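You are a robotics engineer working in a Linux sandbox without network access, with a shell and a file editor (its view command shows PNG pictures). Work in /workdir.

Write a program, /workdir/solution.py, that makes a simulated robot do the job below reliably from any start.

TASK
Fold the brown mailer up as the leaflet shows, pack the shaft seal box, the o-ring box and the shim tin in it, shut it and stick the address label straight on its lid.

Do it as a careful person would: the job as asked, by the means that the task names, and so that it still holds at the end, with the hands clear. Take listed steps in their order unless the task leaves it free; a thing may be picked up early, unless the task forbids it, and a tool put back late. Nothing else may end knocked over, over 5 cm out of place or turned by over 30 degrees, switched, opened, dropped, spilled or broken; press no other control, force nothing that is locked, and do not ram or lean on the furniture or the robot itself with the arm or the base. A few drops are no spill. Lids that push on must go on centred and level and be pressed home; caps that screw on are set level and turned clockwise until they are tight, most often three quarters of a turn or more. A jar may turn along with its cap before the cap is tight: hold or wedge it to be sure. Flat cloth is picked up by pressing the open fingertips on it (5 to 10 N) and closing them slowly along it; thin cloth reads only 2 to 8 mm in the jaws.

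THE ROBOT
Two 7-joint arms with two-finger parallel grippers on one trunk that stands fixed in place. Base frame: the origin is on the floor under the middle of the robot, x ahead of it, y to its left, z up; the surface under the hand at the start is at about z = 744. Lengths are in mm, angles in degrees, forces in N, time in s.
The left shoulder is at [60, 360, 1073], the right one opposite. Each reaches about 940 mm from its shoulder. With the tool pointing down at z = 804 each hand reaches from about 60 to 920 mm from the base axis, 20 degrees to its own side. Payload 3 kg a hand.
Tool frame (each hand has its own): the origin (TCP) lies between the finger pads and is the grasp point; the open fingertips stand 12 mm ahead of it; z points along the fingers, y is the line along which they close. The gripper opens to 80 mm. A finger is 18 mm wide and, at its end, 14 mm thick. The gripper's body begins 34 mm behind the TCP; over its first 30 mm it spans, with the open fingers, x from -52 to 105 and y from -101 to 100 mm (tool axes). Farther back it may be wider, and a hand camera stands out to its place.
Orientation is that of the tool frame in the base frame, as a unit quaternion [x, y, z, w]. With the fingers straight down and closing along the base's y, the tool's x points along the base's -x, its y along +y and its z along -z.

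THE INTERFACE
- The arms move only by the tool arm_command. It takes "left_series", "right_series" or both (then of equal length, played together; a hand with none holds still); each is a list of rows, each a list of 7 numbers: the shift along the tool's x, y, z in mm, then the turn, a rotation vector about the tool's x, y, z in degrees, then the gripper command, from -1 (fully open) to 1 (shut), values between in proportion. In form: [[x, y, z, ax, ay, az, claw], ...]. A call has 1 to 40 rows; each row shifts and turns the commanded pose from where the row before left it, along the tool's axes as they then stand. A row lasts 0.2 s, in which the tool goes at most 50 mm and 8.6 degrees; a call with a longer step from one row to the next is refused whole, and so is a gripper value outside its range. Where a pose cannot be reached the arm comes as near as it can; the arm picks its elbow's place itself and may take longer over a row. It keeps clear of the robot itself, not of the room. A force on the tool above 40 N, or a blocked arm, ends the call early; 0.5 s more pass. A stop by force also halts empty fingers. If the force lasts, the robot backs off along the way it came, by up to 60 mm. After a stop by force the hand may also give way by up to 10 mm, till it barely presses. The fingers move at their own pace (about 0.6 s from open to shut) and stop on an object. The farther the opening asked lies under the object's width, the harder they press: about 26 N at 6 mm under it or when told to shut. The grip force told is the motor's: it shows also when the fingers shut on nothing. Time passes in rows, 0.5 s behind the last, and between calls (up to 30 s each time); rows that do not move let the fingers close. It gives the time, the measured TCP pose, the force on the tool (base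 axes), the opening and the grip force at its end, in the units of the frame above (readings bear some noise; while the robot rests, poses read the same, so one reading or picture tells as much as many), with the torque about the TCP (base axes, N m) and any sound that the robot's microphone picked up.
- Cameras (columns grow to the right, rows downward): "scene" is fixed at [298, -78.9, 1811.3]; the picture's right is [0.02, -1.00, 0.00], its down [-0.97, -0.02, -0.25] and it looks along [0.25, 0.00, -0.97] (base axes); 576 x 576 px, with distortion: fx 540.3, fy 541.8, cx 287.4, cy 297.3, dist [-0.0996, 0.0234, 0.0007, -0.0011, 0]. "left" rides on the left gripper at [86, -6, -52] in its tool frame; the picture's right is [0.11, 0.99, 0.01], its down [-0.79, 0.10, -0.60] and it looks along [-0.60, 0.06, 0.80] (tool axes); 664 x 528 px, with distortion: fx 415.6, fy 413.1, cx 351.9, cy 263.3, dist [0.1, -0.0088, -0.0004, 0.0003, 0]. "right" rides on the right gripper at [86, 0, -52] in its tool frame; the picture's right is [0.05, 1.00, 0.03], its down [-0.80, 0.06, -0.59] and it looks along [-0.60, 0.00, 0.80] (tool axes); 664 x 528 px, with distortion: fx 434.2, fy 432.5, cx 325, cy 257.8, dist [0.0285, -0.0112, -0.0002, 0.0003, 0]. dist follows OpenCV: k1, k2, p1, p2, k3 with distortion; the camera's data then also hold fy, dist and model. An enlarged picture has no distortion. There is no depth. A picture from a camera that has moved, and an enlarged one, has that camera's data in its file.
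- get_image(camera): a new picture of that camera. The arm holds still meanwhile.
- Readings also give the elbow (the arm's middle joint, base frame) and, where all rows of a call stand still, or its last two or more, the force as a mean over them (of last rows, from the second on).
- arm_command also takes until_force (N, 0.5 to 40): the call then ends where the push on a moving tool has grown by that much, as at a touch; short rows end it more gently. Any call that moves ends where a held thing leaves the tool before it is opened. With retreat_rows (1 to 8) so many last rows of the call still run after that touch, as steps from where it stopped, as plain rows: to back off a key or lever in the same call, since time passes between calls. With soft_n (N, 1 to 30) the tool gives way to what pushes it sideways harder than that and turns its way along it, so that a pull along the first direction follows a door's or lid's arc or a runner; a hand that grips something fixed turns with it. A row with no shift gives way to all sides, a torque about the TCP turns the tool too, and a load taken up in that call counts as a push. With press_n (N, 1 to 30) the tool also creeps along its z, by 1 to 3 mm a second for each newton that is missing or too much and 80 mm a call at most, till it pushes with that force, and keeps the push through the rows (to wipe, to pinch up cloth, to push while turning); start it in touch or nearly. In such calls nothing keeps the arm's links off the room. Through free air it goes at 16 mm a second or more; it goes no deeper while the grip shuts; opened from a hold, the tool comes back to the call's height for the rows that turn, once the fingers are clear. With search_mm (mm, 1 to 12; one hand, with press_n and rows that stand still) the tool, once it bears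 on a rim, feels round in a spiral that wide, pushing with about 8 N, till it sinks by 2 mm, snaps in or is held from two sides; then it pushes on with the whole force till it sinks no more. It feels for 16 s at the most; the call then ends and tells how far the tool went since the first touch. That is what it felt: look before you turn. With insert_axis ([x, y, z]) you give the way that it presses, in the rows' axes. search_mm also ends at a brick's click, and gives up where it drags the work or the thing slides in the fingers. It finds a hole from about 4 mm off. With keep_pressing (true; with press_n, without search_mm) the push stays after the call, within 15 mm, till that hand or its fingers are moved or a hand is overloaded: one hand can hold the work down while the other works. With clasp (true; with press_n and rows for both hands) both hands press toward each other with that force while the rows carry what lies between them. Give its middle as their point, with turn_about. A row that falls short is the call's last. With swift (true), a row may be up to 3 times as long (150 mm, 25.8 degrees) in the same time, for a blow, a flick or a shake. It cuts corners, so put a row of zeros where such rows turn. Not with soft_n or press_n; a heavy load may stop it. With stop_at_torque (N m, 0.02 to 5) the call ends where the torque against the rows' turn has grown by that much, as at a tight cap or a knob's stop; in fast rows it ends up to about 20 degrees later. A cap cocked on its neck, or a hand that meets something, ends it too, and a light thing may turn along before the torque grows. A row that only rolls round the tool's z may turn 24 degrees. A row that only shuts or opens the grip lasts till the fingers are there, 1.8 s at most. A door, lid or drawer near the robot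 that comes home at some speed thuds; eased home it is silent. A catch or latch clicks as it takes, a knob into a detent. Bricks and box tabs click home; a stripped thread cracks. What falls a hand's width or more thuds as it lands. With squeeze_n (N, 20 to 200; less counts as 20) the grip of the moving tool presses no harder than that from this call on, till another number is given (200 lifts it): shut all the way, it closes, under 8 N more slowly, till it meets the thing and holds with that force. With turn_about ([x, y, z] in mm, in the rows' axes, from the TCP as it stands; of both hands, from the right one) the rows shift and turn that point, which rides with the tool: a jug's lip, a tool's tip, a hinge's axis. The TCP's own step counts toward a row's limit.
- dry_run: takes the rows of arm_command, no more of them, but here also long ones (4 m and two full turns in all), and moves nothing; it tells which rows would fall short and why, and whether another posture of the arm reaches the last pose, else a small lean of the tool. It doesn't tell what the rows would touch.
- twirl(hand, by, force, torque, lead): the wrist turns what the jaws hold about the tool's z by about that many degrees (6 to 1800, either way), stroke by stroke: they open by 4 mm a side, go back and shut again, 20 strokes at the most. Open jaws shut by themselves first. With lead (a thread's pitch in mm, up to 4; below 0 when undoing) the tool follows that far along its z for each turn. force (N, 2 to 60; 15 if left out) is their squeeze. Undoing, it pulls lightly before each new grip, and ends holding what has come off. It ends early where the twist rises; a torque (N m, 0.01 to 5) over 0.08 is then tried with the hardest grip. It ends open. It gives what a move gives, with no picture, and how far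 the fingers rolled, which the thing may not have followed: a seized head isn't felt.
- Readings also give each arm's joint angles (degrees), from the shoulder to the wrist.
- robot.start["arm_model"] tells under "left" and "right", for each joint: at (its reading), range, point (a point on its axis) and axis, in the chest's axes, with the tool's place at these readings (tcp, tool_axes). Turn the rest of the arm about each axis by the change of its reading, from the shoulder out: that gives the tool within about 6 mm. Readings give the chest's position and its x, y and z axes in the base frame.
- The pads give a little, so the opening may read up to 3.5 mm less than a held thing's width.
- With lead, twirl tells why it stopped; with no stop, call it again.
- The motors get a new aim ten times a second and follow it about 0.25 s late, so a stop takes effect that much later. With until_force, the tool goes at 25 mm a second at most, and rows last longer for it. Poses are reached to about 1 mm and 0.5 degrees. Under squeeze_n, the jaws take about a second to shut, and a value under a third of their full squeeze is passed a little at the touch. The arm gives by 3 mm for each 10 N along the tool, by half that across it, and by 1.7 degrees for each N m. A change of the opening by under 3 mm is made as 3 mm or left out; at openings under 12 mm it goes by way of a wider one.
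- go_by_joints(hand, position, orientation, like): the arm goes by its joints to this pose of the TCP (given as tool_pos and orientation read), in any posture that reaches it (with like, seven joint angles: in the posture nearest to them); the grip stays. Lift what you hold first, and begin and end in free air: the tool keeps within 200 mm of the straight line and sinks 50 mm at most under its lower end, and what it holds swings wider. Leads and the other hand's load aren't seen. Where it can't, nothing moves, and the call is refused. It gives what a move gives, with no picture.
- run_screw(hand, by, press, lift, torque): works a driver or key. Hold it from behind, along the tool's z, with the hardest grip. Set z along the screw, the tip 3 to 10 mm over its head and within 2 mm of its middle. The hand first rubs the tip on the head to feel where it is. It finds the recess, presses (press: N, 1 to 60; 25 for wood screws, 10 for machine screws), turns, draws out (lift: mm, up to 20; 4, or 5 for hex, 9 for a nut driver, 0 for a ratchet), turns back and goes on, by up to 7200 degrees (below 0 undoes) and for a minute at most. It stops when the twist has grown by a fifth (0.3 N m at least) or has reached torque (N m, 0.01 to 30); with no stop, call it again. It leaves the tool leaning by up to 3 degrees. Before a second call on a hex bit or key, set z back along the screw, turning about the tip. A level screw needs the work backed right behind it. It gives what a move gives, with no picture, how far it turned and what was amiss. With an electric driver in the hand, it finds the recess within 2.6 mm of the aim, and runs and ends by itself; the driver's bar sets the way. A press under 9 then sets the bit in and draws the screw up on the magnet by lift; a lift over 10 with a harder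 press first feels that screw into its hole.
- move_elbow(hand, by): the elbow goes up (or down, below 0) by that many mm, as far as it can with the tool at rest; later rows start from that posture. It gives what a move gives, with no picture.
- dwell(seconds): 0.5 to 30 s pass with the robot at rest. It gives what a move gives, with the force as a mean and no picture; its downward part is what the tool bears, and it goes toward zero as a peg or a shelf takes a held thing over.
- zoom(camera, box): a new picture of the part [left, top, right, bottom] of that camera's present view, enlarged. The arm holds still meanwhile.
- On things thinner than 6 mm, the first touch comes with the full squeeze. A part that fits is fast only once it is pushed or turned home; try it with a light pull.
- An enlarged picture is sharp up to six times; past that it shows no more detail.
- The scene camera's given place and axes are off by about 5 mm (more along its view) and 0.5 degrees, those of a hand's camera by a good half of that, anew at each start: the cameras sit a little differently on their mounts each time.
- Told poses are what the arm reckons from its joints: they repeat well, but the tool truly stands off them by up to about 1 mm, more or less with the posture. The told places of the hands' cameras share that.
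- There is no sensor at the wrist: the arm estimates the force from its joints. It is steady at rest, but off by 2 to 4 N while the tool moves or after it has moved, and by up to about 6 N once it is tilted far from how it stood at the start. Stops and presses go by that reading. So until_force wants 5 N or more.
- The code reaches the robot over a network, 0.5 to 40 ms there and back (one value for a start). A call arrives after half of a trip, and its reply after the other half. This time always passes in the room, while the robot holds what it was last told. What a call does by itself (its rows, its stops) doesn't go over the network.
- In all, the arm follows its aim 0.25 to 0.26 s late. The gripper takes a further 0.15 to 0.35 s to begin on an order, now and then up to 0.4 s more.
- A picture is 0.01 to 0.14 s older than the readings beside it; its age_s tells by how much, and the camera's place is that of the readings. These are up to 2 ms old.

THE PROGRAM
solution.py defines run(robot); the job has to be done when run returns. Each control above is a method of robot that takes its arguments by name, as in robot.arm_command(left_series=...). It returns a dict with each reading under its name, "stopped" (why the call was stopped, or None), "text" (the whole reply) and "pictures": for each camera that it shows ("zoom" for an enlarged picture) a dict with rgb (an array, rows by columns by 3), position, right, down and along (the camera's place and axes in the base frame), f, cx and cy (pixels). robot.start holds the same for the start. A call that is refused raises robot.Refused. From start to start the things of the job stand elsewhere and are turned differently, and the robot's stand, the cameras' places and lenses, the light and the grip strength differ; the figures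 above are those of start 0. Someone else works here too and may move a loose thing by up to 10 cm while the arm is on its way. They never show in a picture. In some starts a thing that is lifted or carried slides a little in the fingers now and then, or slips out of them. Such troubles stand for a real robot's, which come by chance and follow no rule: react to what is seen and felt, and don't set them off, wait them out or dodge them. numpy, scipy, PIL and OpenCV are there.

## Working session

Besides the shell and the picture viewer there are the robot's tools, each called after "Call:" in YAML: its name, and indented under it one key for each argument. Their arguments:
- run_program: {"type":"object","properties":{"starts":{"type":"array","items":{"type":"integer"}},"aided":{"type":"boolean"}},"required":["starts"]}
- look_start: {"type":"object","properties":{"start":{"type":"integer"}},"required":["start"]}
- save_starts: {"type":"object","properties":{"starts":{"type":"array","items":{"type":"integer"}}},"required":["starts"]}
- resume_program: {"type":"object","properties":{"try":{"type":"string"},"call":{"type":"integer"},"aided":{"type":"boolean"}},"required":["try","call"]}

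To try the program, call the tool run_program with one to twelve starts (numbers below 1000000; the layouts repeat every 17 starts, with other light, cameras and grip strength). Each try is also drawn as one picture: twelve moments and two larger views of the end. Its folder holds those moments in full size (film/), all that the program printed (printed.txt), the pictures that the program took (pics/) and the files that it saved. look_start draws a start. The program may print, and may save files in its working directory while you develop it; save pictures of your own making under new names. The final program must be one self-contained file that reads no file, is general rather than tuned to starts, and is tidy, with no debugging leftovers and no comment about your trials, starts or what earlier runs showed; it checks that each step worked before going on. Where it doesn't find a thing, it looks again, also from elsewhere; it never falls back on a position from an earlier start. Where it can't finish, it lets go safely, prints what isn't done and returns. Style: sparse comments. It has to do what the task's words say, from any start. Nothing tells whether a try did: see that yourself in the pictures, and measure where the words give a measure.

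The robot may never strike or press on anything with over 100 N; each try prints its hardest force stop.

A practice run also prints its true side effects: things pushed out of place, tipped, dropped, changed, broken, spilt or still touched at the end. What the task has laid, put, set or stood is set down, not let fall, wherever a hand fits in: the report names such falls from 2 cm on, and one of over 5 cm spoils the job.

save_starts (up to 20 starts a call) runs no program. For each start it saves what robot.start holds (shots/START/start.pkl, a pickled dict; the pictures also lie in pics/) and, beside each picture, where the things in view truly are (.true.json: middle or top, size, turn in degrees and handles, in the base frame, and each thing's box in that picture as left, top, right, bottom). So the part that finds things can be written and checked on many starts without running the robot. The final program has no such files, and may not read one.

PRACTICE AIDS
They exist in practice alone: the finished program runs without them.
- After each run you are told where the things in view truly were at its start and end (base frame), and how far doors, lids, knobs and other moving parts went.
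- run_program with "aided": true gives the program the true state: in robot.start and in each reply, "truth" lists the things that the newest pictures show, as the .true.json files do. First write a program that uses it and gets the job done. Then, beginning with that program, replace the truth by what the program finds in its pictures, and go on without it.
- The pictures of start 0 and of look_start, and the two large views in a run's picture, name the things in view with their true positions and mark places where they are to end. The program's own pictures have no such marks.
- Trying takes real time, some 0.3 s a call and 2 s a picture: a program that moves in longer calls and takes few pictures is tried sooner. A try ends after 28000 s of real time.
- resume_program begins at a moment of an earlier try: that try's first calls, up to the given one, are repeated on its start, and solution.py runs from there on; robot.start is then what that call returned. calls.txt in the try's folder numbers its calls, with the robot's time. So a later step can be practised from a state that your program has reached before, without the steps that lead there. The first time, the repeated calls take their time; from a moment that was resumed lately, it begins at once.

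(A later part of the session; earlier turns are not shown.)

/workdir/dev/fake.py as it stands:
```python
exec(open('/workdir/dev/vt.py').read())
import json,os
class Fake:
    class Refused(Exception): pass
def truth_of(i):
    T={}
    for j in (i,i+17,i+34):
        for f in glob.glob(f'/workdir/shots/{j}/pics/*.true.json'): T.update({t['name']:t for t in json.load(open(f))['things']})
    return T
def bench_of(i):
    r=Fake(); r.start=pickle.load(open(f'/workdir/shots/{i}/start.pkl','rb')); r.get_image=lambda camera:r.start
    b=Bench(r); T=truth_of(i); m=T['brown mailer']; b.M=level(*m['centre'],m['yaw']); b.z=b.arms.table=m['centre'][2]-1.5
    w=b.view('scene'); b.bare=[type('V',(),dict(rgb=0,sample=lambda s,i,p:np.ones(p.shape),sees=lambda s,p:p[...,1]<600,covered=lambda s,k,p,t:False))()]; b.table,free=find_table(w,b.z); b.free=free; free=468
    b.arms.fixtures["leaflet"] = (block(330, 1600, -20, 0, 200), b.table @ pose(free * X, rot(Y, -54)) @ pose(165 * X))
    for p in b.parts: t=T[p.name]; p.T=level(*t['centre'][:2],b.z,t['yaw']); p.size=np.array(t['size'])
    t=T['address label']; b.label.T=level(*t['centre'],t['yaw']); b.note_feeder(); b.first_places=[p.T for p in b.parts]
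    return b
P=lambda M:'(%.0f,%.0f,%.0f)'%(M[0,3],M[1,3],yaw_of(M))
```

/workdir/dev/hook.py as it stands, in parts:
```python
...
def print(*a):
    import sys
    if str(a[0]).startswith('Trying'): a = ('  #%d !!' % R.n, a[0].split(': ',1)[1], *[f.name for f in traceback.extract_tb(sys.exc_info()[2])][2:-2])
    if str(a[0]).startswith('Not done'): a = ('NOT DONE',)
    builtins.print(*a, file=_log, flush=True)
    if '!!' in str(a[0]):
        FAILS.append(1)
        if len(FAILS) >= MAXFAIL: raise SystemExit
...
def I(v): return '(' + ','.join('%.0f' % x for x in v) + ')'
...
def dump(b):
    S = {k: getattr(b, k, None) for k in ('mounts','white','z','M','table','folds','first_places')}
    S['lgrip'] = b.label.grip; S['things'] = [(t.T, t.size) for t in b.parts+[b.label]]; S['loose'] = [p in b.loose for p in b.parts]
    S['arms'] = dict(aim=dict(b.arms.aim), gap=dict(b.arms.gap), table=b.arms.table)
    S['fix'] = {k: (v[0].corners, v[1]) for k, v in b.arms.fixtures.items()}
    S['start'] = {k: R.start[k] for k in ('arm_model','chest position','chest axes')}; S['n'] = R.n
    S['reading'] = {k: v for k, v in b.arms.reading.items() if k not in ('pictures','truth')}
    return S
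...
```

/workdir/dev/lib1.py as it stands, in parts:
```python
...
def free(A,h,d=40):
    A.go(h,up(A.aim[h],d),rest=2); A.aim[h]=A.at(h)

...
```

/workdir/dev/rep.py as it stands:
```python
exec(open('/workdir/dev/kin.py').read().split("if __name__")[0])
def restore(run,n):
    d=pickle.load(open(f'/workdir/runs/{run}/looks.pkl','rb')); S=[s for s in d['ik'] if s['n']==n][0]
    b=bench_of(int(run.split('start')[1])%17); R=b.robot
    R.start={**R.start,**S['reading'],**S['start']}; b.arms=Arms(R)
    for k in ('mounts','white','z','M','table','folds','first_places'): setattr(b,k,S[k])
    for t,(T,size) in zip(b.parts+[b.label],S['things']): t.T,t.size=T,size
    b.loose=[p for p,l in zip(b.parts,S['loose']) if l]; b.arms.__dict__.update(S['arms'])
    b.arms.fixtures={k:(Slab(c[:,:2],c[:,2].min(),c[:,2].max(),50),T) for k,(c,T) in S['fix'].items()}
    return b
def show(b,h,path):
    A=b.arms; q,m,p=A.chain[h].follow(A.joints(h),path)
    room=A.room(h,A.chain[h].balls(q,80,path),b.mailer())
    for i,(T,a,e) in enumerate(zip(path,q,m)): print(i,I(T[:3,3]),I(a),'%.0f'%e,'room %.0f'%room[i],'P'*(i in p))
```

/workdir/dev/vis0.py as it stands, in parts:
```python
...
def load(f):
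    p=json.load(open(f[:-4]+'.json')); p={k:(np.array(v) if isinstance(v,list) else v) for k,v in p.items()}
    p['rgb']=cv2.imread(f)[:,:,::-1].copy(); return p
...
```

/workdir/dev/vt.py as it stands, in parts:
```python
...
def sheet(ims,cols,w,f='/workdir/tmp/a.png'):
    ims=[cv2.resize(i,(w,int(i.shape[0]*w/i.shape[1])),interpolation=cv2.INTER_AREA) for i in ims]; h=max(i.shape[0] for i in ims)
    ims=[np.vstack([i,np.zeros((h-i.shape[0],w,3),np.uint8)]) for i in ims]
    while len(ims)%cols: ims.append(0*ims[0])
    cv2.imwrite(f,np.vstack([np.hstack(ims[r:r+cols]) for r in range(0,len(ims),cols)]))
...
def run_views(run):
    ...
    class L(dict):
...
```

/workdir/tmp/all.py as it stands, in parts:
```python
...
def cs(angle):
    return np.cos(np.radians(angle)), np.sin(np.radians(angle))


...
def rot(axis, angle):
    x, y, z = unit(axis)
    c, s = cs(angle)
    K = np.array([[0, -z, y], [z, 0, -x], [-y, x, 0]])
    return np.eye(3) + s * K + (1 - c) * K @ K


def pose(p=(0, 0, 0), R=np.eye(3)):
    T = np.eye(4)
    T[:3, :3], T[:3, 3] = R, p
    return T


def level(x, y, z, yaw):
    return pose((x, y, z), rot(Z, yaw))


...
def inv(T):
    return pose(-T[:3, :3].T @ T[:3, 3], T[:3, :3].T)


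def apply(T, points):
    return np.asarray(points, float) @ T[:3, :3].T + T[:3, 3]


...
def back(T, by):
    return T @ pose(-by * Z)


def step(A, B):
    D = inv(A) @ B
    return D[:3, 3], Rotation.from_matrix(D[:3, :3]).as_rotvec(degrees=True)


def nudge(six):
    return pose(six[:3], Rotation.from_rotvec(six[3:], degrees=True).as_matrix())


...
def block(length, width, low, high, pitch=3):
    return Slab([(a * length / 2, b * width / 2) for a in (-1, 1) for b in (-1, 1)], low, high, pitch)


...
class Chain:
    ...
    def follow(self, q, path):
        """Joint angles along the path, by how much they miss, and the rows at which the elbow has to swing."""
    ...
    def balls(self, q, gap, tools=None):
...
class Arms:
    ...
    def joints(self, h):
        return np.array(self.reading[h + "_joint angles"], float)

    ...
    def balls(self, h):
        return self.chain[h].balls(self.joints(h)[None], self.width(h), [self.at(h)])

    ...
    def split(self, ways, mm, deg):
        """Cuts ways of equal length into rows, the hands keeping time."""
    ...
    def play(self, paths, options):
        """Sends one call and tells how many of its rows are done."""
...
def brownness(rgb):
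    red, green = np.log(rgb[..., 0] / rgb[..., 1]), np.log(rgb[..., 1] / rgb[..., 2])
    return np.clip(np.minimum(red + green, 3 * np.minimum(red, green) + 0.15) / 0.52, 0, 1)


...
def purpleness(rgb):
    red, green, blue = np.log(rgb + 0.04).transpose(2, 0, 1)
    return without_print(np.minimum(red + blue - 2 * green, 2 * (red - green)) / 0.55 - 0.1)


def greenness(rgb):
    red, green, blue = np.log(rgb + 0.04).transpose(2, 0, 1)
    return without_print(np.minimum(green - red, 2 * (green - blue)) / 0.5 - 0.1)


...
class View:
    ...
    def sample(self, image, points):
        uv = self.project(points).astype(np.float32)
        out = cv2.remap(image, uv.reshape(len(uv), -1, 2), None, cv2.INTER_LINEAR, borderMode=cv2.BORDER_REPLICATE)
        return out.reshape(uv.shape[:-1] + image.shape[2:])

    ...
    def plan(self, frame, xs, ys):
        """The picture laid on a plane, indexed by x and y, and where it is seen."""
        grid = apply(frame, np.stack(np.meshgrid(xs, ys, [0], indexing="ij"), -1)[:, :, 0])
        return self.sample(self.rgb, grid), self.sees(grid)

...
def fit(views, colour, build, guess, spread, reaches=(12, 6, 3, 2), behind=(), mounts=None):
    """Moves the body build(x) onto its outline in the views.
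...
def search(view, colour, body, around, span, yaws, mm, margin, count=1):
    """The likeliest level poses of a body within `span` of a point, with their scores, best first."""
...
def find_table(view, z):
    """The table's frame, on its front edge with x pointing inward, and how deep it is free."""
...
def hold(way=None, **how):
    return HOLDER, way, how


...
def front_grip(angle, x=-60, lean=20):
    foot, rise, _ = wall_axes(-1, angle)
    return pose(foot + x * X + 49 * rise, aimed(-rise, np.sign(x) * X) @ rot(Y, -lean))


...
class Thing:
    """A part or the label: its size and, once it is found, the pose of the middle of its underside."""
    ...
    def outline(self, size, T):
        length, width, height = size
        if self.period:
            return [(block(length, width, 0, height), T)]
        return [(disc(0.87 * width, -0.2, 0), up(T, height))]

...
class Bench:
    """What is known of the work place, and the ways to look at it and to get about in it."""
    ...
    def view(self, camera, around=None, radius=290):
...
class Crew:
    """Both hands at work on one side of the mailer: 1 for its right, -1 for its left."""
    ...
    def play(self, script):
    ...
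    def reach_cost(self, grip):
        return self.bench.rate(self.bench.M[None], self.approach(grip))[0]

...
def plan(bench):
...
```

```bash
cd /workdir && sed -n 1,226p src/d_scripts.py
```

```text
# ---------------------------------------------------------------- manoeuvres
# A script lists the moves of two hands in the mailer's frame, with the worker on the right and the
# holder on the left. For the other side it is mirrored.

WORKER, HOLDER = range(2)
LOOK = (None, None, {})


def work(way=None, **how):
    return WORKER, way, how


def hold(way=None, **how):
    return HOLDER, way, how


def wall_axes(end, angle):
    """Of the front (-1) or back (1) wall: its foot, the way up it, and its inner normal."""
    c, s = cs(angle)
    return 59.0 * end * Y, np.array([0, end * c, s]), np.array([0, -end * s, c])


def lid_frame(lid, wall=88):
    return pose(59 * Y, rot(X, wall)) @ pose(63 * Y, rot(X, lid))


def tuck_frame(lid, tuck, wall=88):
    return lid_frame(lid, wall) @ pose(114.4 * Y, rot(X, tuck))


def front_grip(angle, x=-60, lean=20):
    foot, rise, _ = wall_axes(-1, angle)
    return pose(foot + x * X + 49 * rise, aimed(-rise, np.sign(x) * X) @ rot(Y, -lean))


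SIDE_GRIP = hand((-89.7, -33, 40), lean=(0, -20))
UPRIGHT_GRIP = hand((-89.7, -20, 40), (0, 1))


def press_down(T):
    return [hold([up(T, 60), up(T, 8)]), hold(up(T, -6), mm=3)]


def leave(grip):
    return [hold(grip), hold(gap=40, rest=3), hold(back(grip, 55), mm=20, free=True)]


def front_script(over):
    """Scoops the front wall up where it overhangs the table, pinches it and creases it."""
    def scoop(y, z, lean=26):
        return hand((55, y, z), (1, 0), (0, -lean), (0, 40, 12))

    def lift(angle):
        c, s = np.multiply(cs(angle), np.interp(angle, [20, 45], [56, 49]))
        return scoop(-59 - c, s, np.interp(angle, [40, 80], [26, 10]))

    def pinch(angle, gap=0):
        return front_grip(angle, 55, np.interp(angle, [68, 90], [10, 0])) @ pose(-max(0, gap / 2 - 1.5) * Y)

    press = hand((-15, 80, 1.5), (-1, 0), (-18, -0.5), (9, 54, 12))
    rest = 0.6 * over
    return [hold(up(press, 90), gap=80, far=True), work(scoop(-140, 80), gap=80, far=True), LOOK,
            *press_down(press),
            work([scoop(-138, 60), scoop(-138, -10), scoop(-121, -10)], mm=15),
            work([scoop(-116, -9), lift(20)], mm=5), work(arc(lift, 20, 72)),
            *[work(pinch(68, gap), gap=gap) for gap in (80, 60, 40, 20)], work(pinch(68), gap=0, rest=4),
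            hold([up(press, 110), hand((-230, 80, 150), (-1, 0))]),
            work(arc(pinch, 68, over), rest=32), work(arc(pinch, over, rest)), work(gap=44, rest=4),
            work(back(pinch(rest), 70), mm=15)]


def tipped(grip, foot, height):
    """The grip turned about the line x = foot until the mailer's right end is that high."""
    return hinge(foot * X, Y, -np.degrees(height / (226 - foot))) @ grip


def back_lift_script(front):
    """Tips the blank up by its front wall, gets a finger under the lid and lifts it."""
    def lift(angle, clear=0):
        c, s = cs(np.interp(angle, [30, 80], [58, 35]))
        R = aimed((-s, 0, -c), -Y) @ rot(Z, -np.interp(angle, [0, 20, 90, 100], [0, 25, 90, 100]))
        point = 59 * Y + rot(X, angle) @ [np.interp(angle, [20, 70], [68, 56]) + clear, 196, -1.5]
        return pose(point - R @ [0, -40, -2], R)

    press, grip = hand((-45, -18, 1.5), lean=(0, -12), at=(9, 0, 12)), front_grip(front, lean=-5)
    return [work(up(lift(13, 50), 110), gap=80, far=True), work(shift(lift(13, 50), y=25)),
            hold(tipped(grip, -226, 130), deg=4), work([lift(13, 35), lift(13)], mm=20), hold(up(grip, 1), deg=3),
            hold(gap=50, rest=4), hold(back(grip, 60), mm=15, free=True),
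            hold([up(hand((-80, -40, 0), (-1, -1)), 130), up(press, 120)], gap=80),
            hold(up(press, 25)), hold(up(press, -7), mm=4),
            work(arc(lift, 13, 100, 6), rest=12),
            work(arc(lift, 100, 40, 6) + [lift(40, 40), up(lift(40, 50), 70)]), hold(up(press, 110))]


def back_over_script(angle, over):
    """Lays the back wall over the floor and presses its crease."""
    def point(angle, reach, off=0):
        return 59 * Y + rot(X, angle) @ [45, reach, -off]

    def push(angle, reach=218):
        return hand(point(angle, reach), (1, 0), (10, np.interp(angle, [90, 148], [0, 32])), (0, -40, 12))

    def root(angle, reach=56, off=1.5, lean=25):
        return hand(point(angle, reach, off), (1, 0), (5, lean), (0, 14, 12))

    def ease(angle):
        return root(angle, 215, lean=np.interp(angle, [80, 125], [10, 32]))

    press, low = hand((-190, 0, 1.5), (-1, 0)), angle - 8
    return [hold(up(press, 100), gap=80, far=True), work(up(push(low + 2, 245), 70), gap=80, far=True), LOOK,
            *press_down(press), work([push(low + 2, 245), push(low - 1, 232), push(low)]),
            work(arc(push, low, 148, 5)), work(root(143, 140, lean=32), mm=15), work(gap=0),
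            work([root(133, 64, 3, 30), root(133)], mm=15), work(arc(root, 133, over, 2), rest=40),
            work(arc(root, over, 133, 5) + [root(133, 64, 3, 30), root(130, 140, lean=32), ease(125)], mm=15),
            work(arc(ease, 125, 80) + [up(ease(80), 50)]), hold(up(press, 100))]


def lid_forward_script(lid):
    """Pushes the lid forward, which stands the back wall upright again."""
    def push(angle):
        return hand(59 * Y + rot(X, angle) @ [45, 218, -1.5], (1, 0), (14, 0), (0, -20, 12))

    low = 68 + 0.7 * min(lid, 0)
    return [work(shift(push(low), 0, 30, 60), gap=40, far=True), work(shift(push(low), 0, 30), mm=20),
            work(arc(push, low, 98, 4), rest=16),
            work(arc(push, 98, 80, 4) + [shift(push(80), 30, 0, 60)])]


def lid_back_script(lid):
    def push(angle):
        return hand(apply(lid_frame(angle), (55, 145, 1.5)), lean=(5, 0), at=(-9, 0, 12))

    return [work(up(push(lid + 13), 55), gap=20, far=True), work(push(lid + 13)),
            work(arc(push, lid + 13, -35), rest=8), work(arc(push, -35, 5) + [hand((200, -20, 210))])]


def ear_script(end, wall):
    foot, rise, inward = wall_axes(end, wall)

    def push(angle, off=0):
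        c, s = cs(angle)
        if end < 0:
            R = hand((0, 0, 0), lean=(5, -np.interp(angle, [0, 90], [90 - wall, 0])))[:3, :3]
        else:
            camera = np.array(cs(-np.interp(angle, [0, 75, 150], [0, 90, 100])))
            lean = np.interp(angle, [0, 50, 100, 150], [25, 20, 24, 28]) * camera
            R = hand((0, 0, 0), camera, lean + [np.interp(angle, [0, 40, 90, 150], [0, 8, 10, 13]), 0])[:3, :3]
        behind = s * X - c * inward
        clear = 1.5 + off + np.abs(behind @ R) @ [9, 7, 0]
        point = foot + 89.7 * X + 40 * (c * X + s * inward) + (33 - 3 * end) * rise + clear * behind
        return pose(point - R @ [0, 47, 12], R)

    return [work(shift(push(0, 32), 30, 0, 100), gap=80, far=True), work([shift(push(0, 32), 20), push(0, 28)]),
            work(arc(push, 0, 153, 10), mm=12, rest=12),
            work(arc(push, 150, 75, 12) + [shift(push(75), 20), shift(push(75), 50, 0, 80)])]


def side_script(front, foot):
    """Tips the mailer about x = foot, gets a finger under the side flap and raises it."""
    def scoop(x, z, lean=25):
        return hand((x, -10, z), lean=(lean, -np.interp(z, [10, 80], [0, 12])), at=(0, -40, 12))

    def lift(angle):
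        c, s = np.multiply(cs(angle), np.interp(angle, [8, 45, 90], [121, 114, 110]))
        return scoop(93 + c, s, np.interp(angle, [20, 90], [25, 15]))

    grip = front_grip(front)
    return [work(scoop(245, 110), gap=80, far=True), hold(tipped(grip, foot, 38)),
            work([scoop(245, 10), scoop(216, 10)], mm=25), hold(up(grip, -4), mm=6, rest=1),
            work(arc(lift, 5, 100), rest=16), work(arc(lift, 100, 40) + [up(lift(40), 70)])]


def roll_script(side):
    """Stands the side up and rolls its liner in over the ears."""
    def touch(point, normal, lean):
        R = hand((0, 0, 0), lean=(lean, -16))[:3, :3]
        return pose(point + normal * (1.5 + 7 * abs(normal @ R[:, 1])) - R @ [0, 37, 12], R)

    def stand(angle):
        c, s = cs(angle)
        return touch(np.array([93 + 112 * c, -10, 112 * s]), np.array([s, 0, -c]), 10)

    def roll(angle):
        (c, s), (ch, sh) = cs(angle), cs(angle / 2)
        reach = np.interp(angle, [0, 90, 180], [42, 44, 40])
        return touch(np.array([93 - 6.6 * sh - reach * s, -10, 63.2 + 6.6 * ch + reach * c]), np.array([c, 0, s]),
                     np.interp(angle, [30, 130], [10, 0]))

    low = side - 8
    return [work(shift(stand(low), 15, 0, 70), gap=60, far=True), hold(up(front_grip(90), -4)),
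            work([shift(stand(low), 15)] + arc(stand, low, 90), rest=1), work(arc(roll, 0, 150, 10), rest=1),
            work([astride(60, x=68), astride(60, x=78)], mm=5, deg=5),
            work(astride(44, x=78), gap=44), work(astride(28, x=78), gap=28)]


def astride(gap, z=23.5, x=84.9):
    return hand((x + gap / 2, -20, z), lean=(0, -4))


def reroll_script(side):
    """The same for a side that has been rolled before and has sprung open."""
    def stand(angle, lean=30, gap=80):
        c, s = cs(angle)
        return hand((93 + 50 * c + 3 * s, -20, 50 * s - 3 * c), lean=(lean, -4), at=(0, -gap / 2, 12))

    low = side - 8
    return [work(shift(stand(low), 10, 0, 90), gap=80, far=True), hold(up(front_grip(90), -4)),
            work([shift(stand(low), 10)] + arc(stand, low, 90), mm=20),
            *[work(stand(90, lean, gap), gap=gap) for lean, gap in ((24, 65), (18, 50), (10, 36))],
            work([stand(90, 0, 36), astride(36, x=60)], mm=8), work(astride(24, x=73), gap=24)]


def tuck_script(lid, tuck, over):
    """Pinches the tuck flap and creases it while the lid swings back."""
    def pinch(angle):
        bend = np.interp(angle, [-115, -70, max(lid, -69)], [over, 92, tuck])
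        T = tuck_frame(angle, bend, np.interp(angle, [lid - 20, lid], [86, 88]))
        return pose(apply(T, (42, 49, 0)), aimed(-T[:3, 1], X))

    start = max(lid, -69)
    return [work(back(pinch(start), 50), gap=44, far=True), work(pinch(start), mm=20), work(gap=0, rest=3),
            work(arc(pinch, start, -107)), work(pinch(-115), mm=4, rest=35), work(arc(pinch, -115, -65)),
            work(gap=50, rest=3), work(back(pinch(-65), 60), mm=20)]
```

```bash
cd /workdir && cat > tmp/t3.py <<'EOF'
exec(open('/workdir/dev/rep.py').read())
b=restore('095_start140',233); A=b.arms; h='left'
crew=Crew(b,1); grip=front_grip(87)
print('reach', crew.reach_cost(grip), Crew(b,-1).reach_cost(grip))
def choose(h, ways, gap, body):
    self=A
    for k,way in enumerate(ways):
        path = [self.aim[h]] + self.split({h: way}, 25, 8)[h]
        q, miss, _ = self.chain[h].follow(self.joints(h), path)
        room = self.room(h, self.chain[h].balls(q, gap, path), body)
        count = 4 * np.arange(len(room))
        wanted = np.minimum(25, np.minimum(room[0] + count, room[-1] + count[::-1]) - 5)
        slack = self.chain[h].slack(q)
        lacks = (wanted - room).max() / 4, (miss.max() - 5) / 3, min(8, slack[0]) - slack.min()
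        if k<len(ways)//2: print(k,[I(T[:3,3]) for T in way][:3],'room %.0f end %.0f miss %.0f slack %.0f end %.0f fault %.1f'%(room.min(),room[-1],miss.max(),slack.min(),slack[-1],np.linalg.norm(np.clip(lacks, 0, None))))
    raise SystemExit
A.choose=choose
crew.play([hold(back(grip, 50), gap=70, far=True)])
EOF
OMP_NUM_THREADS=1 python3 tmp/t3.py; grep route runs/095_start140/log.txt runs/090_start123/log.txt | cut -c1-120
```

```text
reach 15.534714115557598 4.4470247131421665
0 ['(295,67,831)'] room -13 end 12 miss 0 slack -10 end 6 fault 19.5
1 ['(442,394,825)', '(441,303,826)', '(415,213,827)'] room -21 end 12 miss 0 slack 6 end 6 fault 10.1
2 ['(295,67,881)', '(295,67,831)'] room 7 end 12 miss 0 slack -16 end 7 fault 23.9
3 ['(440,391,836)', '(437,299,847)', '(410,211,858)'] room -4 end 12 miss 0 slack -0 end 8 fault 11.1
4 ['(420,480,876)', '(295,67,831)'] room -14 end 12 miss 0 slack -15 end 6 fault 24.3
5 ['(420,480,876)', '(445,397,865)', '(447,305,856)'] room -17 end 12 miss 0 slack 6 end 6 fault 8.9
6 ['(420,480,876)', '(295,67,881)', '(295,67,831)'] room 7 end 12 miss 0 slack -19 end 6 fault 27.4
7 ['(420,480,876)', '(441,394,875)', '(439,304,875)'] room -6 end 12 miss 0 slack -0 end 7 fault 11.5
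8 ['(295,67,941)', '(295,67,831)'] room 5 end 12 miss 0 slack -20 end 6 fault 28.2
9 ['(438,384,846)', '(432,289,868)', '(404,202,892)'] room 5 end 12 miss 0 slack -7 end 7 fault 15.1
10 ['(420,480,936)', '(295,67,831)'] room -8 end 12 miss 0 slack -16 end 5 fault 24.6
11 ['(420,480,936)', '(451,400,912)', '(456,308,890)'] room -18 end 12 miss 0 slack 6 end 6 fault 8.6
12 ['(420,480,831)', '(295,67,831)'] room -13 end 12 miss 0 slack -11 end 7 fault 20.0
13 ['(420,480,831)', '(442,394,830)', '(442,303,829)'] room -21 end 12 miss 0 slack 6 end 6 fault 10.1
14 ['(420,480,904)', '(295,67,904)', '(295,67,831)'] room 4 end 12 miss 0 slack -18 end 6 fault 25.9
15 ['(420,480,904)', '(440,395,901)', '(438,304,900)'] room -0 end 12 miss 0 slack -3 end 7 fault 12.5
16 ['(420,480,1024)', '(295,67,1024)', '(295,67,831)'] room 4 end 12 miss 0 slack -9 end 7 fault 17.5
17 ['(420,480,1024)', '(438,394,1021)', '(435,303,1020)'] room 4 end 12 miss 0 slack -6 end 7 fault 14.5
18 ['(480,480,831)', '(355,67,831)', '(295,67,831)'] room -24 end 12 miss 0 slack 7 end 7 fault 10.8
19 ['(380,560,831)', '(255,147,831)', '(295,67,831)'] room 12 end 12 miss 48 slack -24 end 5 fault 35.1
20 ['(480,480,904)', '(355,67,904)', '(295,67,831)'] room -15 end 12 miss 0 slack 0 end 6 fault 12.2
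21 ['(380,560,904)', '(255,147,904)', '(295,67,831)'] room 12 end 12 miss 146 slack -24 end 3 fault 56.8
22 ['(480,480,1024)', '(355,67,1024)', '(295,67,831)'] room -7 end 12 miss 0 slack 1 end 7 fault 9.6
23 ['(380,560,1024)', '(255,147,1024)', '(295,67,831)'] room 12 end 12 miss 47 slack -24 end 6 fault 34.9
24 ['(462,308,1057)', '(295,67,831)'] room -5 end 12 miss 0 slack -7 end 6 fault 16.0
25 ['(420,480,1024)', '(462,308,1057)', '(295,67,1024)'] room 4 end 12 miss 0 slack -4 end 5 fault 12.3
runs/095_start140/log.txt:  #48 route (380,-17,-104) -> (354,-58,-90)
runs/095_start140/log.txt:  #100 route (356,-59,-91) -> (380,-20,-105)
runs/095_start140/log.txt:  #120 route (380,-21,-105) -> (380,10,-75)
runs/095_start140/log.txt:  #220 route (377,9,-75) -> (470,100,-75)
runs/090_start123/log.txt:  #50 route (381,-16,-104) -> (354,-58,-90)
runs/090_start123/log.txt:  #100 route (356,-59,-91) -> (380,-20,-105)
runs/090_start123/log.txt:  #121 route (381,-20,-105) -> (380,10,-75)
runs/090_start123/log.txt:  #224 route (376,7,-75) -> (440,70,-60)
runs/090_start123/log.txt:  #303 route (440,72,-61) -> (440,70,-120)
runs/090_start123/log.txt:  #393 route (439,68,-120) -> (439,68,-120)
runs/090_start123/log.txt:  #420 route (439,70,-120) -> (440,70,-90)
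runs/090_start123/log.txt:  #455 route (440,69,-90) -> (560,10,-90)
runs/090_start123/log.txt:  #555 route (564,11,-91) -> (500,-50,-105)
```

Call:
save_starts:
  starts: [1020,1021,1022,1023,1024,1025,1026,1027,1028,1029,1030,1031,1032,1033,1034,1035,1036,1037,1038,1039]

```text
shots/1020: start.pkl, pics/000_scene.true.json, pics/000_right.true.json, pics/000_left.true.json
shots/1021: start.pkl, pics/000_scene.true.json, pics/000_right.true.json, pics/000_left.true.json
shots/1022: start.pkl, pics/000_scene.true.json, pics/000_right.true.json, pics/000_left.true.json
shots/1023: start.pkl, pics/000_scene.true.json, pics/000_right.true.json, pics/000_left.true.json
shots/1024: start.pkl, pics/000_scene.true.json, pics/000_right.true.json, pics/000_left.true.json
shots/1025: start.pkl, pics/000_scene.true.json, pics/000_right.true.json, pics/000_left.true.json
shots/1026: start.pkl, pics/000_scene.true.json, pics/000_right.true.json, pics/000_left.true.json
shots/1027: start.pkl, pics/000_scene.true.json, pics/000_right.true.json, pics/000_left.true.json
shots/1028: start.pkl, pics/000_scene.true.json, pics/000_right.true.json, pics/000_left.true.json
shots/1029: start.pkl, pics/000_scene.true.json, pics/000_right.true.json, pics/000_left.true.json
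shots/1030: start.pkl, pics/000_scene.true.json, pics/000_right.true.json, pics/000_left.true.json
shots/1031: start.pkl, pics/000_scene.true.json, pics/000_right.true.json, pics/000_left.true.json
shots/1032: start.pkl, pics/000_scene.true.json, pics/000_right.true.json, pics/000_left.true.json
shots/1033: start.pkl, pics/000_scene.true.json, pics/000_right.true.json, pics/000_left.true.json
shots/1034: start.pkl, pics/000_scene.true.json, pics/000_right.true.json, pics/000_left.true.json
shots/1035: start.pkl, pics/000_scene.true.json, pics/000_right.true.json, pics/000_left.true.json
shots/1036: start.pkl, pics/000_scene.true.json, pics/000_right.true.json, pics/000_left.true.json
shots/1037: start.pkl, pics/000_scene.true.json, pics/000_right.true.json, pics/000_left.true.json
shots/1038: start.pkl, pics/000_scene.true.json, pics/000_right.true.json, pics/000_left.true.json
shots/1039: start.pkl, pics/000_scene.true.json, pics/000_right.true.json, pics/000_left.true.json
```

Call:
save_starts:
  starts: [1040,1041,1042,1043,1044,1045,1046,1047,1048,1049,1050,1051,1052,1053,1054,1055,1056,1057,1058,1059]

```text
shots/1040: start.pkl, pics/000_scene.true.json, pics/000_right.true.json, pics/000_left.true.json
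shots/1041: start.pkl, pics/000_scene.true.json, pics/000_right.true.json, pics/000_left.true.json
shots/1042: start.pkl, pics/000_scene.true.json, pics/000_right.true.json, pics/000_left.true.json
shots/1043: start.pkl, pics/000_scene.true.json, pics/000_right.true.json, pics/000_left.true.json
shots/1044: start.pkl, pics/000_scene.true.json, pics/000_right.true.json, pics/000_left.true.json
shots/1045: start.pkl, pics/000_scene.true.json, pics/000_right.true.json, pics/000_left.true.json
shots/1046: start.pkl, pics/000_scene.true.json, pics/000_right.true.json, pics/000_left.true.json
shots/1047: start.pkl, pics/000_scene.true.json, pics/000_right.true.json, pics/000_left.true.json
shots/1048: start.pkl, pics/000_scene.true.json, pics/000_right.true.json, pics/000_left.true.json
shots/1049: start.pkl, pics/000_scene.true.json, pics/000_right.true.json, pics/000_left.true.json
shots/1050: start.pkl, pics/000_scene.true.json, pics/000_right.true.json, pics/000_left.true.json
shots/1051: start.pkl, pics/000_scene.true.json, pics/000_right.true.json, pics/000_left.true.json
shots/1052: start.pkl, pics/000_scene.true.json, pics/000_right.true.json, pics/000_left.true.json
shots/1053: start.pkl, pics/000_scene.true.json, pics/000_right.true.json, pics/000_left.true.json
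shots/1054: start.pkl, pics/000_scene.true.json, pics/000_right.true.json, pics/000_left.true.json
shots/1055: start.pkl, pics/000_scene.true.json, pics/000_right.true.json, pics/000_left.true.json
shots/1056: start.pkl, pics/000_scene.true.json, pics/000_right.true.json, pics/000_left.true.json
shots/1057: start.pkl, pics/000_scene.true.json, pics/000_right.true.json, pics/000_left.true.json
shots/1058: start.pkl, pics/000_scene.true.json, pics/000_right.true.json, pics/000_left.true.json
shots/1059: start.pkl, pics/000_scene.true.json, pics/000_right.true.json, pics/000_left.true.json
```

Call:
save_starts:
  starts: [1060,1061,1062,1063,1064,1065,1066,1067,1068,1069,1070,1071,1072,1073,1074,1075,1076,1077,1078,1079]

```text
shots/1060: start.pkl, pics/000_scene.true.json, pics/000_right.true.json, pics/000_left.true.json
shots/1061: start.pkl, pics/000_scene.true.json, pics/000_right.true.json, pics/000_left.true.json
shots/1062: start.pkl, pics/000_scene.true.json, pics/000_right.true.json, pics/000_left.true.json
shots/1063: start.pkl, pics/000_scene.true.json, pics/000_right.true.json, pics/000_left.true.json
shots/1064: start.pkl, pics/000_scene.true.json, pics/000_right.true.json, pics/000_left.true.json
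shots/1065: start.pkl, pics/000_scene.true.json, pics/000_right.true.json, pics/000_left.true.json
shots/1066: start.pkl, pics/000_scene.true.json, pics/000_right.true.json, pics/000_left.true.json
shots/1067: start.pkl, pics/000_scene.true.json, pics/000_right.true.json, pics/000_left.true.json
shots/1068: start.pkl, pics/000_scene.true.json, pics/000_right.true.json, pics/000_left.true.json
shots/1069: start.pkl, pics/000_scene.true.json, pics/000_right.true.json, pics/000_left.true.json
shots/1070: start.pkl, pics/000_scene.true.json, pics/000_right.true.json, pics/000_left.true.json
shots/1071: start.pkl, pics/000_scene.true.json, pics/000_right.true.json, pics/000_left.true.json
shots/1072: start.pkl, pics/000_scene.true.json, pics/000_right.true.json, pics/000_left.true.json
shots/1073: start.pkl, pics/000_scene.true.json, pics/000_right.true.json, pics/000_left.true.json
shots/1074: start.pkl, pics/000_scene.true.json, pics/000_right.true.json, pics/000_left.true.json
shots/1075: start.pkl, pics/000_scene.true.json, pics/000_right.true.json, pics/000_left.true.json
shots/1076: start.pkl, pics/000_scene.true.json, pics/000_right.true.json, pics/000_left.true.json
shots/1077: start.pkl, pics/000_scene.true.json, pics/000_right.true.json, pics/000_left.true.json
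shots/1078: start.pkl, pics/000_scene.true.json, pics/000_right.true.json, pics/000_left.true.json
shots/1079: start.pkl, pics/000_scene.true.json, pics/000_right.true.json, pics/000_left.true.json
```

Call:
save_starts:
  starts: [1080,1081,1082,1083,1084,1085,1086,1087,1088,1089,1090,1091,1092,1093,1094,1095,1096,1097,1098,1099]

```text
shots/1080: start.pkl, pics/000_scene.true.json, pics/000_right.true.json, pics/000_left.true.json
shots/1081: start.pkl, pics/000_scene.true.json, pics/000_right.true.json, pics/000_left.true.json
shots/1082: start.pkl, pics/000_scene.true.json, pics/000_right.true.json, pics/000_left.true.json
shots/1083: start.pkl, pics/000_scene.true.json, pics/000_right.true.json, pics/000_left.true.json
shots/1084: start.pkl, pics/000_scene.true.json, pics/000_right.true.json, pics/000_left.true.json
shots/1085: start.pkl, pics/000_scene.true.json, pics/000_right.true.json, pics/000_left.true.json
shots/1086: start.pkl, pics/000_scene.true.json, pics/000_right.true.json, pics/000_left.true.json
shots/1087: start.pkl, pics/000_scene.true.json, pics/000_right.true.json, pics/000_left.true.json
shots/1088: start.pkl, pics/000_scene.true.json, pics/000_right.true.json, pics/000_left.true.json
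shots/1089: start.pkl, pics/000_scene.true.json, pics/000_right.true.json, pics/000_left.true.json
shots/1090: start.pkl, pics/000_scene.true.json, pics/000_right.true.json, pics/000_left.true.json
shots/1091: start.pkl, pics/000_scene.true.json, pics/000_right.true.json, pics/000_left.true.json
shots/1092: start.pkl, pics/000_scene.true.json, pics/000_right.true.json, pics/000_left.true.json
shots/1093: start.pkl, pics/000_scene.true.json, pics/000_right.true.json, pics/000_left.true.json
shots/1094: start.pkl, pics/000_scene.true.json, pics/000_right.true.json, pics/000_left.true.json
shots/1095: start.pkl, pics/000_scene.true.json, pics/000_right.true.json, pics/000_left.true.json
shots/1096: start.pkl, pics/000_scene.true.json, pics/000_right.true.json, pics/000_left.true.json
shots/1097: start.pkl, pics/000_scene.true.json, pics/000_right.true.json, pics/000_left.true.json
shots/1098: start.pkl, pics/000_scene.true.json, pics/000_right.true.json, pics/000_left.true.json
shots/1099: start.pkl, pics/000_scene.true.json, pics/000_right.true.json, pics/000_left.true.json
```

```bash
cd /workdir && cat > dev/shot.py <<'EOF'
exec(open('/workdir/dev/fake.py').read())
SHOTS=sorted(int(x) for x in os.listdir('/workdir/shots'))
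def shot(i):
    """bench with truth mailer pose, balanced start views, truth"""
    r=Fake(); r.start=pickle.load(open(f'/workdir/shots/{i}/start.pkl','rb')); r.get_image=lambda camera:r.start
    b=Bench(r); T={}
    for f in glob.glob(f'/workdir/shots/{i}/pics/*.true.json'): T.update({t['name']:t for t in json.load(open(f))['things']})
    T={**truth_of(i%17),**T}; m=T['brown mailer']; b.M=level(*m['centre'],m['yaw']); b.z=m['centre'][2]-1.5
    return b,{c:b.view(c) for c in b.mounts},T
EOF
cat > tmp/c1.py <<'EOF'
exec(open('/workdir/dev/shot.py').read())
out=[]
for i in SHOTS:
    b,V,T=shot(i)
    for c,v in V.items():
        for name in ('o-ring box','shaft seal box','shim tin','brown mailer','address label'):
            t=T[name]; s=np.array(t['size'],float)
            if name=='brown mailer': s=np.array([150,100,3.])
            F=level(*t['centre'],t['yaw'])@pose(s[2]/2*Z)
            rgb,seen=v.plan(F,np.linspace(-.33,.33,15)*s[0],np.linspace(-.33,.33,15)*s[1])
            if seen.mean()<.95: continue
            p=rgb.reshape(-1,3); lum=p.sum(1)
            p=p[lum<np.percentile(lum,40)] if 'box' in name else p[lum>np.percentile(lum,50)]
            crop=v.plan(F,np.arange(-48,48,1.5),np.arange(-48,48,1.5))[0]
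            out.append((i,c,name,np.median(p,0),b.white[c],crop,s))
pickle.dump(out,open('/workdir/tmp/col.pkl','wb'))
for name in ('o-ring box','shaft seal box','shim tin','brown mailer','address label'):
    X_=np.array([o[3] for o in out if o[2]==name]); L=np.log(X_+(0.04 if 'box' in name else 0)); S=np.array([o[6] for o in out if o[2]==name])
    print(name,len(X_),'size',S.min(0),S.max(0))
    for n,v in (('r-g',L[:,0]-L[:,1]),('g-b',L[:,1]-L[:,2]),('r-b',L[:,0]-L[:,2]),('g',X_[:,1])): print('  ',n,np.round(np.percentile(v,[0,2,10,50,90,98,100]),2).tolist())
W=np.array([o[4] for o in out]); print('white',W.min(0),W.max(0))
EOF
OMP_NUM_THREADS=1 python3 tmp/c1.py
```

```text
o-ring box 212 size [63. 41. 16.] [74. 48. 18.]
   r-g [-0.94, -0.9, -0.83, -0.7, -0.58, -0.35, 0.0]
   g-b [-0.03, 0.21, 0.32, 0.42, 0.52, 0.56, 0.58]
   r-b [-0.53, -0.46, -0.38, -0.28, -0.18, -0.12, -0.02]
   g [0.28, 0.44, 0.54, 0.62, 0.73, 0.78, 0.97]
shaft seal box 194 size [47. 47. 17.] [54. 54. 19.]
   r-g [-0.01, 0.28, 0.4, 0.51, 0.61, 0.69, 0.74]
   g-b [-0.55, -0.5, -0.44, -0.33, -0.24, -0.14, 0.0]
   r-b [-0.03, 0.07, 0.12, 0.17, 0.22, 0.24, 0.26]
   g [0.14, 0.21, 0.25, 0.31, 0.38, 0.45, 0.8]
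shim tin 190 size [44. 44. 16.] [51. 51. 18.]
   r-g [-0.02, -0.01, 0.01, 0.03, 0.04, 0.04, 0.05]
   g-b [-0.07, -0.02, 0.0, 0.02, 0.04, 0.05, 0.07]
   r-b [-0.05, -0.04, 0.02, 0.05, 0.07, 0.08, 0.1]
   g [0.87, 1.06, 1.17, 1.32, 1.52, 1.59, 1.64]
brown mailer 153 size [150. 100.   3.] [150. 100.   3.]
   r-g [-0.01, 0.13, 0.15, 0.19, 0.22, 0.24, 0.26]
   g-b [-0.05, 0.13, 0.23, 0.28, 0.34, 0.38, 0.43]
   r-b [-0.06, 0.28, 0.4, 0.47, 0.55, 0.58, 0.64]
   g [0.64, 0.68, 0.72, 0.84, 0.96, 1.08, 1.63]
address label 106 size [60. 85.  0.] [60. 85.  0.]
   r-g [-0.13, -0.09, -0.01, 0.01, 0.02, 0.02, 0.03]
   g-b [-0.28, -0.12, -0.04, -0.02, -0.0, 0.0, 0.01]
   r-b [-0.41, -0.21, -0.04, -0.01, 0.01, 0.02, 0.02]
   g [1.08, 1.13, 1.22, 1.47, 1.73, 1.85, 1.85]
white [86.  89.7 76.6] [215.6 212.2 201. ]
```

```bash
cd /workdir && cat > tmp/c2.py <<'EOF'
exec(open('/workdir/dev/shot.py').read())
L,d=run_views('095_start148'); print([(v['n'],v['camera']) for v in d['views']][:18])
ims=[]
for n in [d['views'][k]['n'] for k in (0,10,12,13)]:
    v=L[n]; t=d['views'][12]['truth']['shaft seal box']; s=np.array(t['size'])
    F=level(*t['centre'],t['yaw'])@pose(s[2]/2*Z)
    rgb,seen=v.plan(F,np.arange(-90,90,1.),np.arange(-90,90,1.))
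    p=rgb[75:105,75:105].reshape(-1,3); lum=p.sum(1); c=np.median(p[lum<np.percentile(lum,40)],0); print(n,seen.mean(),np.round(c,2).tolist(),np.round(np.diff(np.log(c+.04)),2).tolist(),s)
    rgb2=v.plan(F,np.arange(-90,90,2.),np.arange(-90,90,2.))[0]
    g=lambda x:np.repeat((np.clip(x,0,1)*255).astype(np.uint8)[...,None],3,2)
    ims+=[np.clip(rgb*150,0,255).astype(np.uint8)[...,::-1],g(purpleness(rgb2)),g(v.sample(purpleness(v.rgb),apply(F,np.stack(np.meshgrid(np.arange(-90,90,1.),np.arange(-90,90,1.),[0],indexing='ij'),-1)[:,:,0]))),g(greenness(rgb2))]
    th=Thing("shaft seal box", purpleness, (51, 51, 18), (3, 3, 0.7), 90); top=18*Z; around=Bench.MIDDLE+732.5*Z
    for score,guess in search(v,th.colour,th.outline(th.size,pose(-top)),around+top,Bench.SPAN,np.arange(0,90,10),2,8,3):
        x,share,count=fit([v],th.colour,lambda x:th.outline(x[4:],level(*x[:4])),np.r_[guess[:3]-top,guess[3],th.usual],np.r_[9,9,.3,15,th.spread],(8,5,3,2))
        print('   ',round(score,2),guess,x,round(share,2),count)
sheet(ims,8,180)
EOF
OMP_NUM_THREADS=1 python3 tmp/c2.py
```

```text
[(15, 'scene'), (19, 'scene'), (20, 'left'), (21, 'right'), (25, 'left'), (27, 'left'), (29, 'left'), (34, 'right'), (36, 'right'), (39, 'right'), (47, 'left'), (54, 'scene'), (59, 'left'), (64, 'left'), (68, 'left'), (74, 'right'), (79, 'scene'), (80, 'left')]
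15 1.0 [0.5400000214576721, 0.3400000035762787, 0.5] [-0.4300000071525574, 0.3700000047683716] [47. 47. 17.]
    0.95 [744.   30.  750.5  50. ] [746.   28.6 732.5  50.2  46.6  46.6  17.9] 1.0 72
    0.21 [770.   14.  750.5  60. ] [767.2  15.  732.5  57.   49.8  51.2  18. ] 0.26 78
    0.17 [718.   46.  750.5  60. ] [715.7  46.5 732.5  62.6  50.1  50.9  18. ] 0.19 78
47 0.13033950617283951 [0.23999999463558197, 0.1599999964237213, 0.20999999344348907] [-0.3499999940395355, 0.23999999463558197] [47. 47. 17.]
    0.22 [920.  478.  750.5  40. ] [920.  478.  732.5  40.   51.   51.   18. ] 0.0 36
    0.17 [608.  164.  750.5  50. ] [608.  164.  732.5  50.   51.   51.   18. ] 0.0 19
    0.17 [584.  138.  750.5  60. ] [584.  138.  732.5  60.   51.   51.   18. ] 0.0 19
59 0.13651234567901235 [0.4000000059604645, 0.6899999976158142, 0.4699999988079071] [0.5, -0.3499999940395355] [47. 47. 17.]
    0.24 [758.  334.  750.5  50. ] [758.  334.  732.5  50.   51.   51.   18. ] 0.0 34
    0.21 [486.   66.  750.5  50. ] [486.   66.  732.5  50.   51.   51.   18. ] 0.0 28
    0.18 [510.   44.  750.5  30. ] [510.   44.  732.5  30.   51.   51.   18. ] 0.0 28
64 0.4627777777777778 [0.2800000011920929, 0.28999999165534973, 0.2800000011920929] [0.009999999776482582, -0.009999999776482582] [47. 47. 17.]
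    0.22 [996.  342.  750.5  50. ] [996.  342.  732.5  50.   51.   51.   18. ] 0.0 42
    0.22 [714.   66.  750.5  60. ] [714.   66.  732.5  60.   51.   51.   18. ] 0.0 32
    0.18 [700.   38.  750.5  70. ] [700.   38.  732.5  70.   51.   51.   18. ] 0.0 29
```

View /workdir/tmp/a.png

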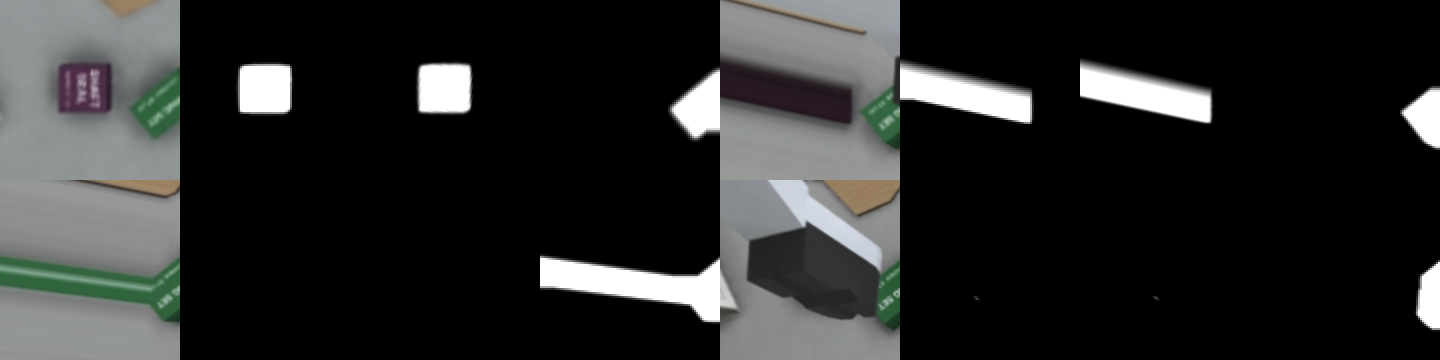

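```bash
cd /workdir && cat > tmp/t4.py <<'EOF'
exec(open('/workdir/dev/shot.py').read())
d=pickle.load(open('/workdir/runs/095_start148/looks.pkl','rb')); S=d['ik'][0]
print('148 free',(inv(S['table'])@S['fix']['leaflet'][1]@pose(-165*X))[0,3],P(S['table']))
# true leaflet pose in the table's frame
for i in range(17):
    T={}
    for j in SHOTS:
        if j%17==i:
            for f in glob.glob(f'/workdir/shots/{j}/pics/*.true.json'): T.update({t['name']:t for t in json.load(open(f))['things']})
    runs=[r for r in sorted(glob.glob('/workdir/runs/0[89]*')) if int(r.split('start')[1])%17==i and os.path.exists(r+'/state_1.pkl')]
    S=pickle.load(open(runs[-1]+'/state_1.pkl','rb')); l=T.get('mailer leaflet')
    if l: print(i,P(inv(S['table'])@level(*l['centre'],l['yaw'])),l['size'],[k for k in T if 'mailer' not in k and k not in ('o-ring box','shaft seal box','shim tin','address label','label feeder')])
EOF
OMP_NUM_THREADS=1 python3 tmp/t4.py
```

```text
148 free 346.00000000000006 (312,-72,-13)
1 (593,15,-94) [420.0, 193.0, 265.0] ['blue work t-shirt']
3 (590,-130,-90) [420.0, 193.0, 265.0] []
4 (580,-123,-86) [420.0, 193.0, 265.0] []
5 (590,-33,-89) [420.0, 193.0, 265.0] []
9 (580,76,-89) [420.0, 193.0, 265.0] []
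12 (580,-7,-90) [420.0, 193.0, 265.0] []
```

```bash
cd /workdir && dev/ed <<'EOF'
@@@
    """The table's frame, on its front edge with x pointing inward, and how deep it is free."""
...
    return level(0, 0, z, yaw) @ pose(edge * X), xs[np.argmax(rear > 0.5 * rear.max())] - edge
===
    """The table's frame, on its front edge with x pointing inward."""
    xs, ys, lines = np.arange(190, 520, 2), np.arange(-142, 560, 8), []
    for yaw in np.arange(-25, 25.1, 0.5):
        rgb, seen = view.plan(level(0, 0, z, yaw), xs, ys)
        seen &= np.subtract.outer(xs * cs(yaw)[0], ys * cs(yaw)[1]) > 190
        shade = np.log(rgb) @ [[0.33, 2, 1], [0.33, -2, 1], [0.33, 0, -2]]
        rise = np.clip(shade[3:] - shade[:-3], -0.08, 0.08) * (seen[3:] & seen[:-3])[..., None]
        front = np.linalg.norm(rise.mean(1), axis=1)
        lines.append((front.max(), yaw, front))
    top, yaw, front = max(lines, key=lambda line: line[0])
    near = np.flatnonzero((front > 0.6 * top) & (np.abs(xs[3:] - xs[3 + front.argmax()]) < 25))
    return level(0, 0, z, yaw) @ pose(xs[near[-1]] * X)


def free_depth(view, table):
    """How far the table reaches to the leaflet's foot: the nearest long step to a lighter shade, the blank aside."""
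    xs, ys, lines = np.arange(300, 800, 2), np.arange(-600, 600, 8), []
    for yaw in np.arange(-10, 10.1, 0.5):
        rgb, seen = view.plan(table @ level(0, 0, 0, yaw), xs, ys)
        seen &= cv2.dilate(brownness(rgb), np.ones((7, 1))) < 0.5
        light = np.log(rgb.min(-1))
        rise = cv2.blur(np.clip(light[3:] - light[:-3], 0, 0.2) * (seen[3:] & seen[:-3]), (45, 1))
        c, s = cs(yaw)
        lines.append(np.c_[rise.max(1), xs[3:] * c - ys[rise.argmax(1)] * s])
    strength, depth = np.vstack(lines).T
    nearest = depth[strength > 0.6 * strength.max()].min()
    return depth[np.argmax(strength * (depth < nearest + 30))] - 25
@@@
        self.table, free = find_table(wide, self.z)
        self.arms.fixtures["leaflet"] = (block(330, 1600, -20, 0, 200),
                                         self.table @ pose(free * X, rot(Y, -54)) @ pose(165 * X))
===
        self.table = find_table(wide, self.z)
        foot = self.table @ pose(free_depth(wide, self.table) * X, rot(Y, -54))
        self.arms.fixtures["leaflet"] = (block(330, 1600, -20, 0, 200), foot @ pose(165 * X))
EOF
sed -i 's/b.table,free=find_table(w,b.z); b.free=free; free=468/b.table=find_table(w,b.z); free=468/' dev/fake.py
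cat > tmp/t5.py <<'EOF'
exec(open('/workdir/dev/shot.py').read())
R={}
for run in sorted(glob.glob('/workdir/runs/0[89]*')):
    name=run.split('/')[-1]
    try: L,d=run_views(name); S=d['ik'][0]
    except Exception: continue
    if d['views'][0]['camera']!='scene' or S['n']>100: continue
    v=L[d['views'][0]['n']]; v.C=v.told@nudge(S['mounts']['scene']); v.rgb*=d['views'][0]['white']/S['white']['scene']
    t0=time.time(); tb=find_table(v,S['z']); f=free_depth(v,tb)
    old=(inv(S['table'])@S['fix']['leaflet'][1]@pose(-165*X))[0,3]
    R.setdefault(int(name.split('start')[1])%17,[]).append('%.0f/%.0f'%(f,old)+('!T' if np.abs(np.concatenate(step(tb,S['table']))).max()>3 else ''))
for k in sorted(R): print(k,*R[k])
print(time.time()-t0)
EOF
OMP_NUM_THREADS=1 python3 tmp/t5.py
```

```text
0 473/474 473/474 477/476 473/474
1 476/472 474/472 473/308
2 460/456 460/458 460/452 460/462
3 476/468 475/468 474/468 472/476 472/474 472/472
4 470/460 466/458 466/458 466/458 466/456
5 471/470 473/472 473/472
6 456/458 462/394 460/394 455/454
7 471/466 470/464 469/470
8 464/462 465/462 464/460
9 463/464 466/466 466/462 463/460
10 463/454 463/452
11 462/452 460/454
12 460/462 463/464 459/346
13 473/468 474/472
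14 453/450 453/454
15 461/460 457/458 463/462
16 484/484 483/482 488/492
0.9006996154785156
```

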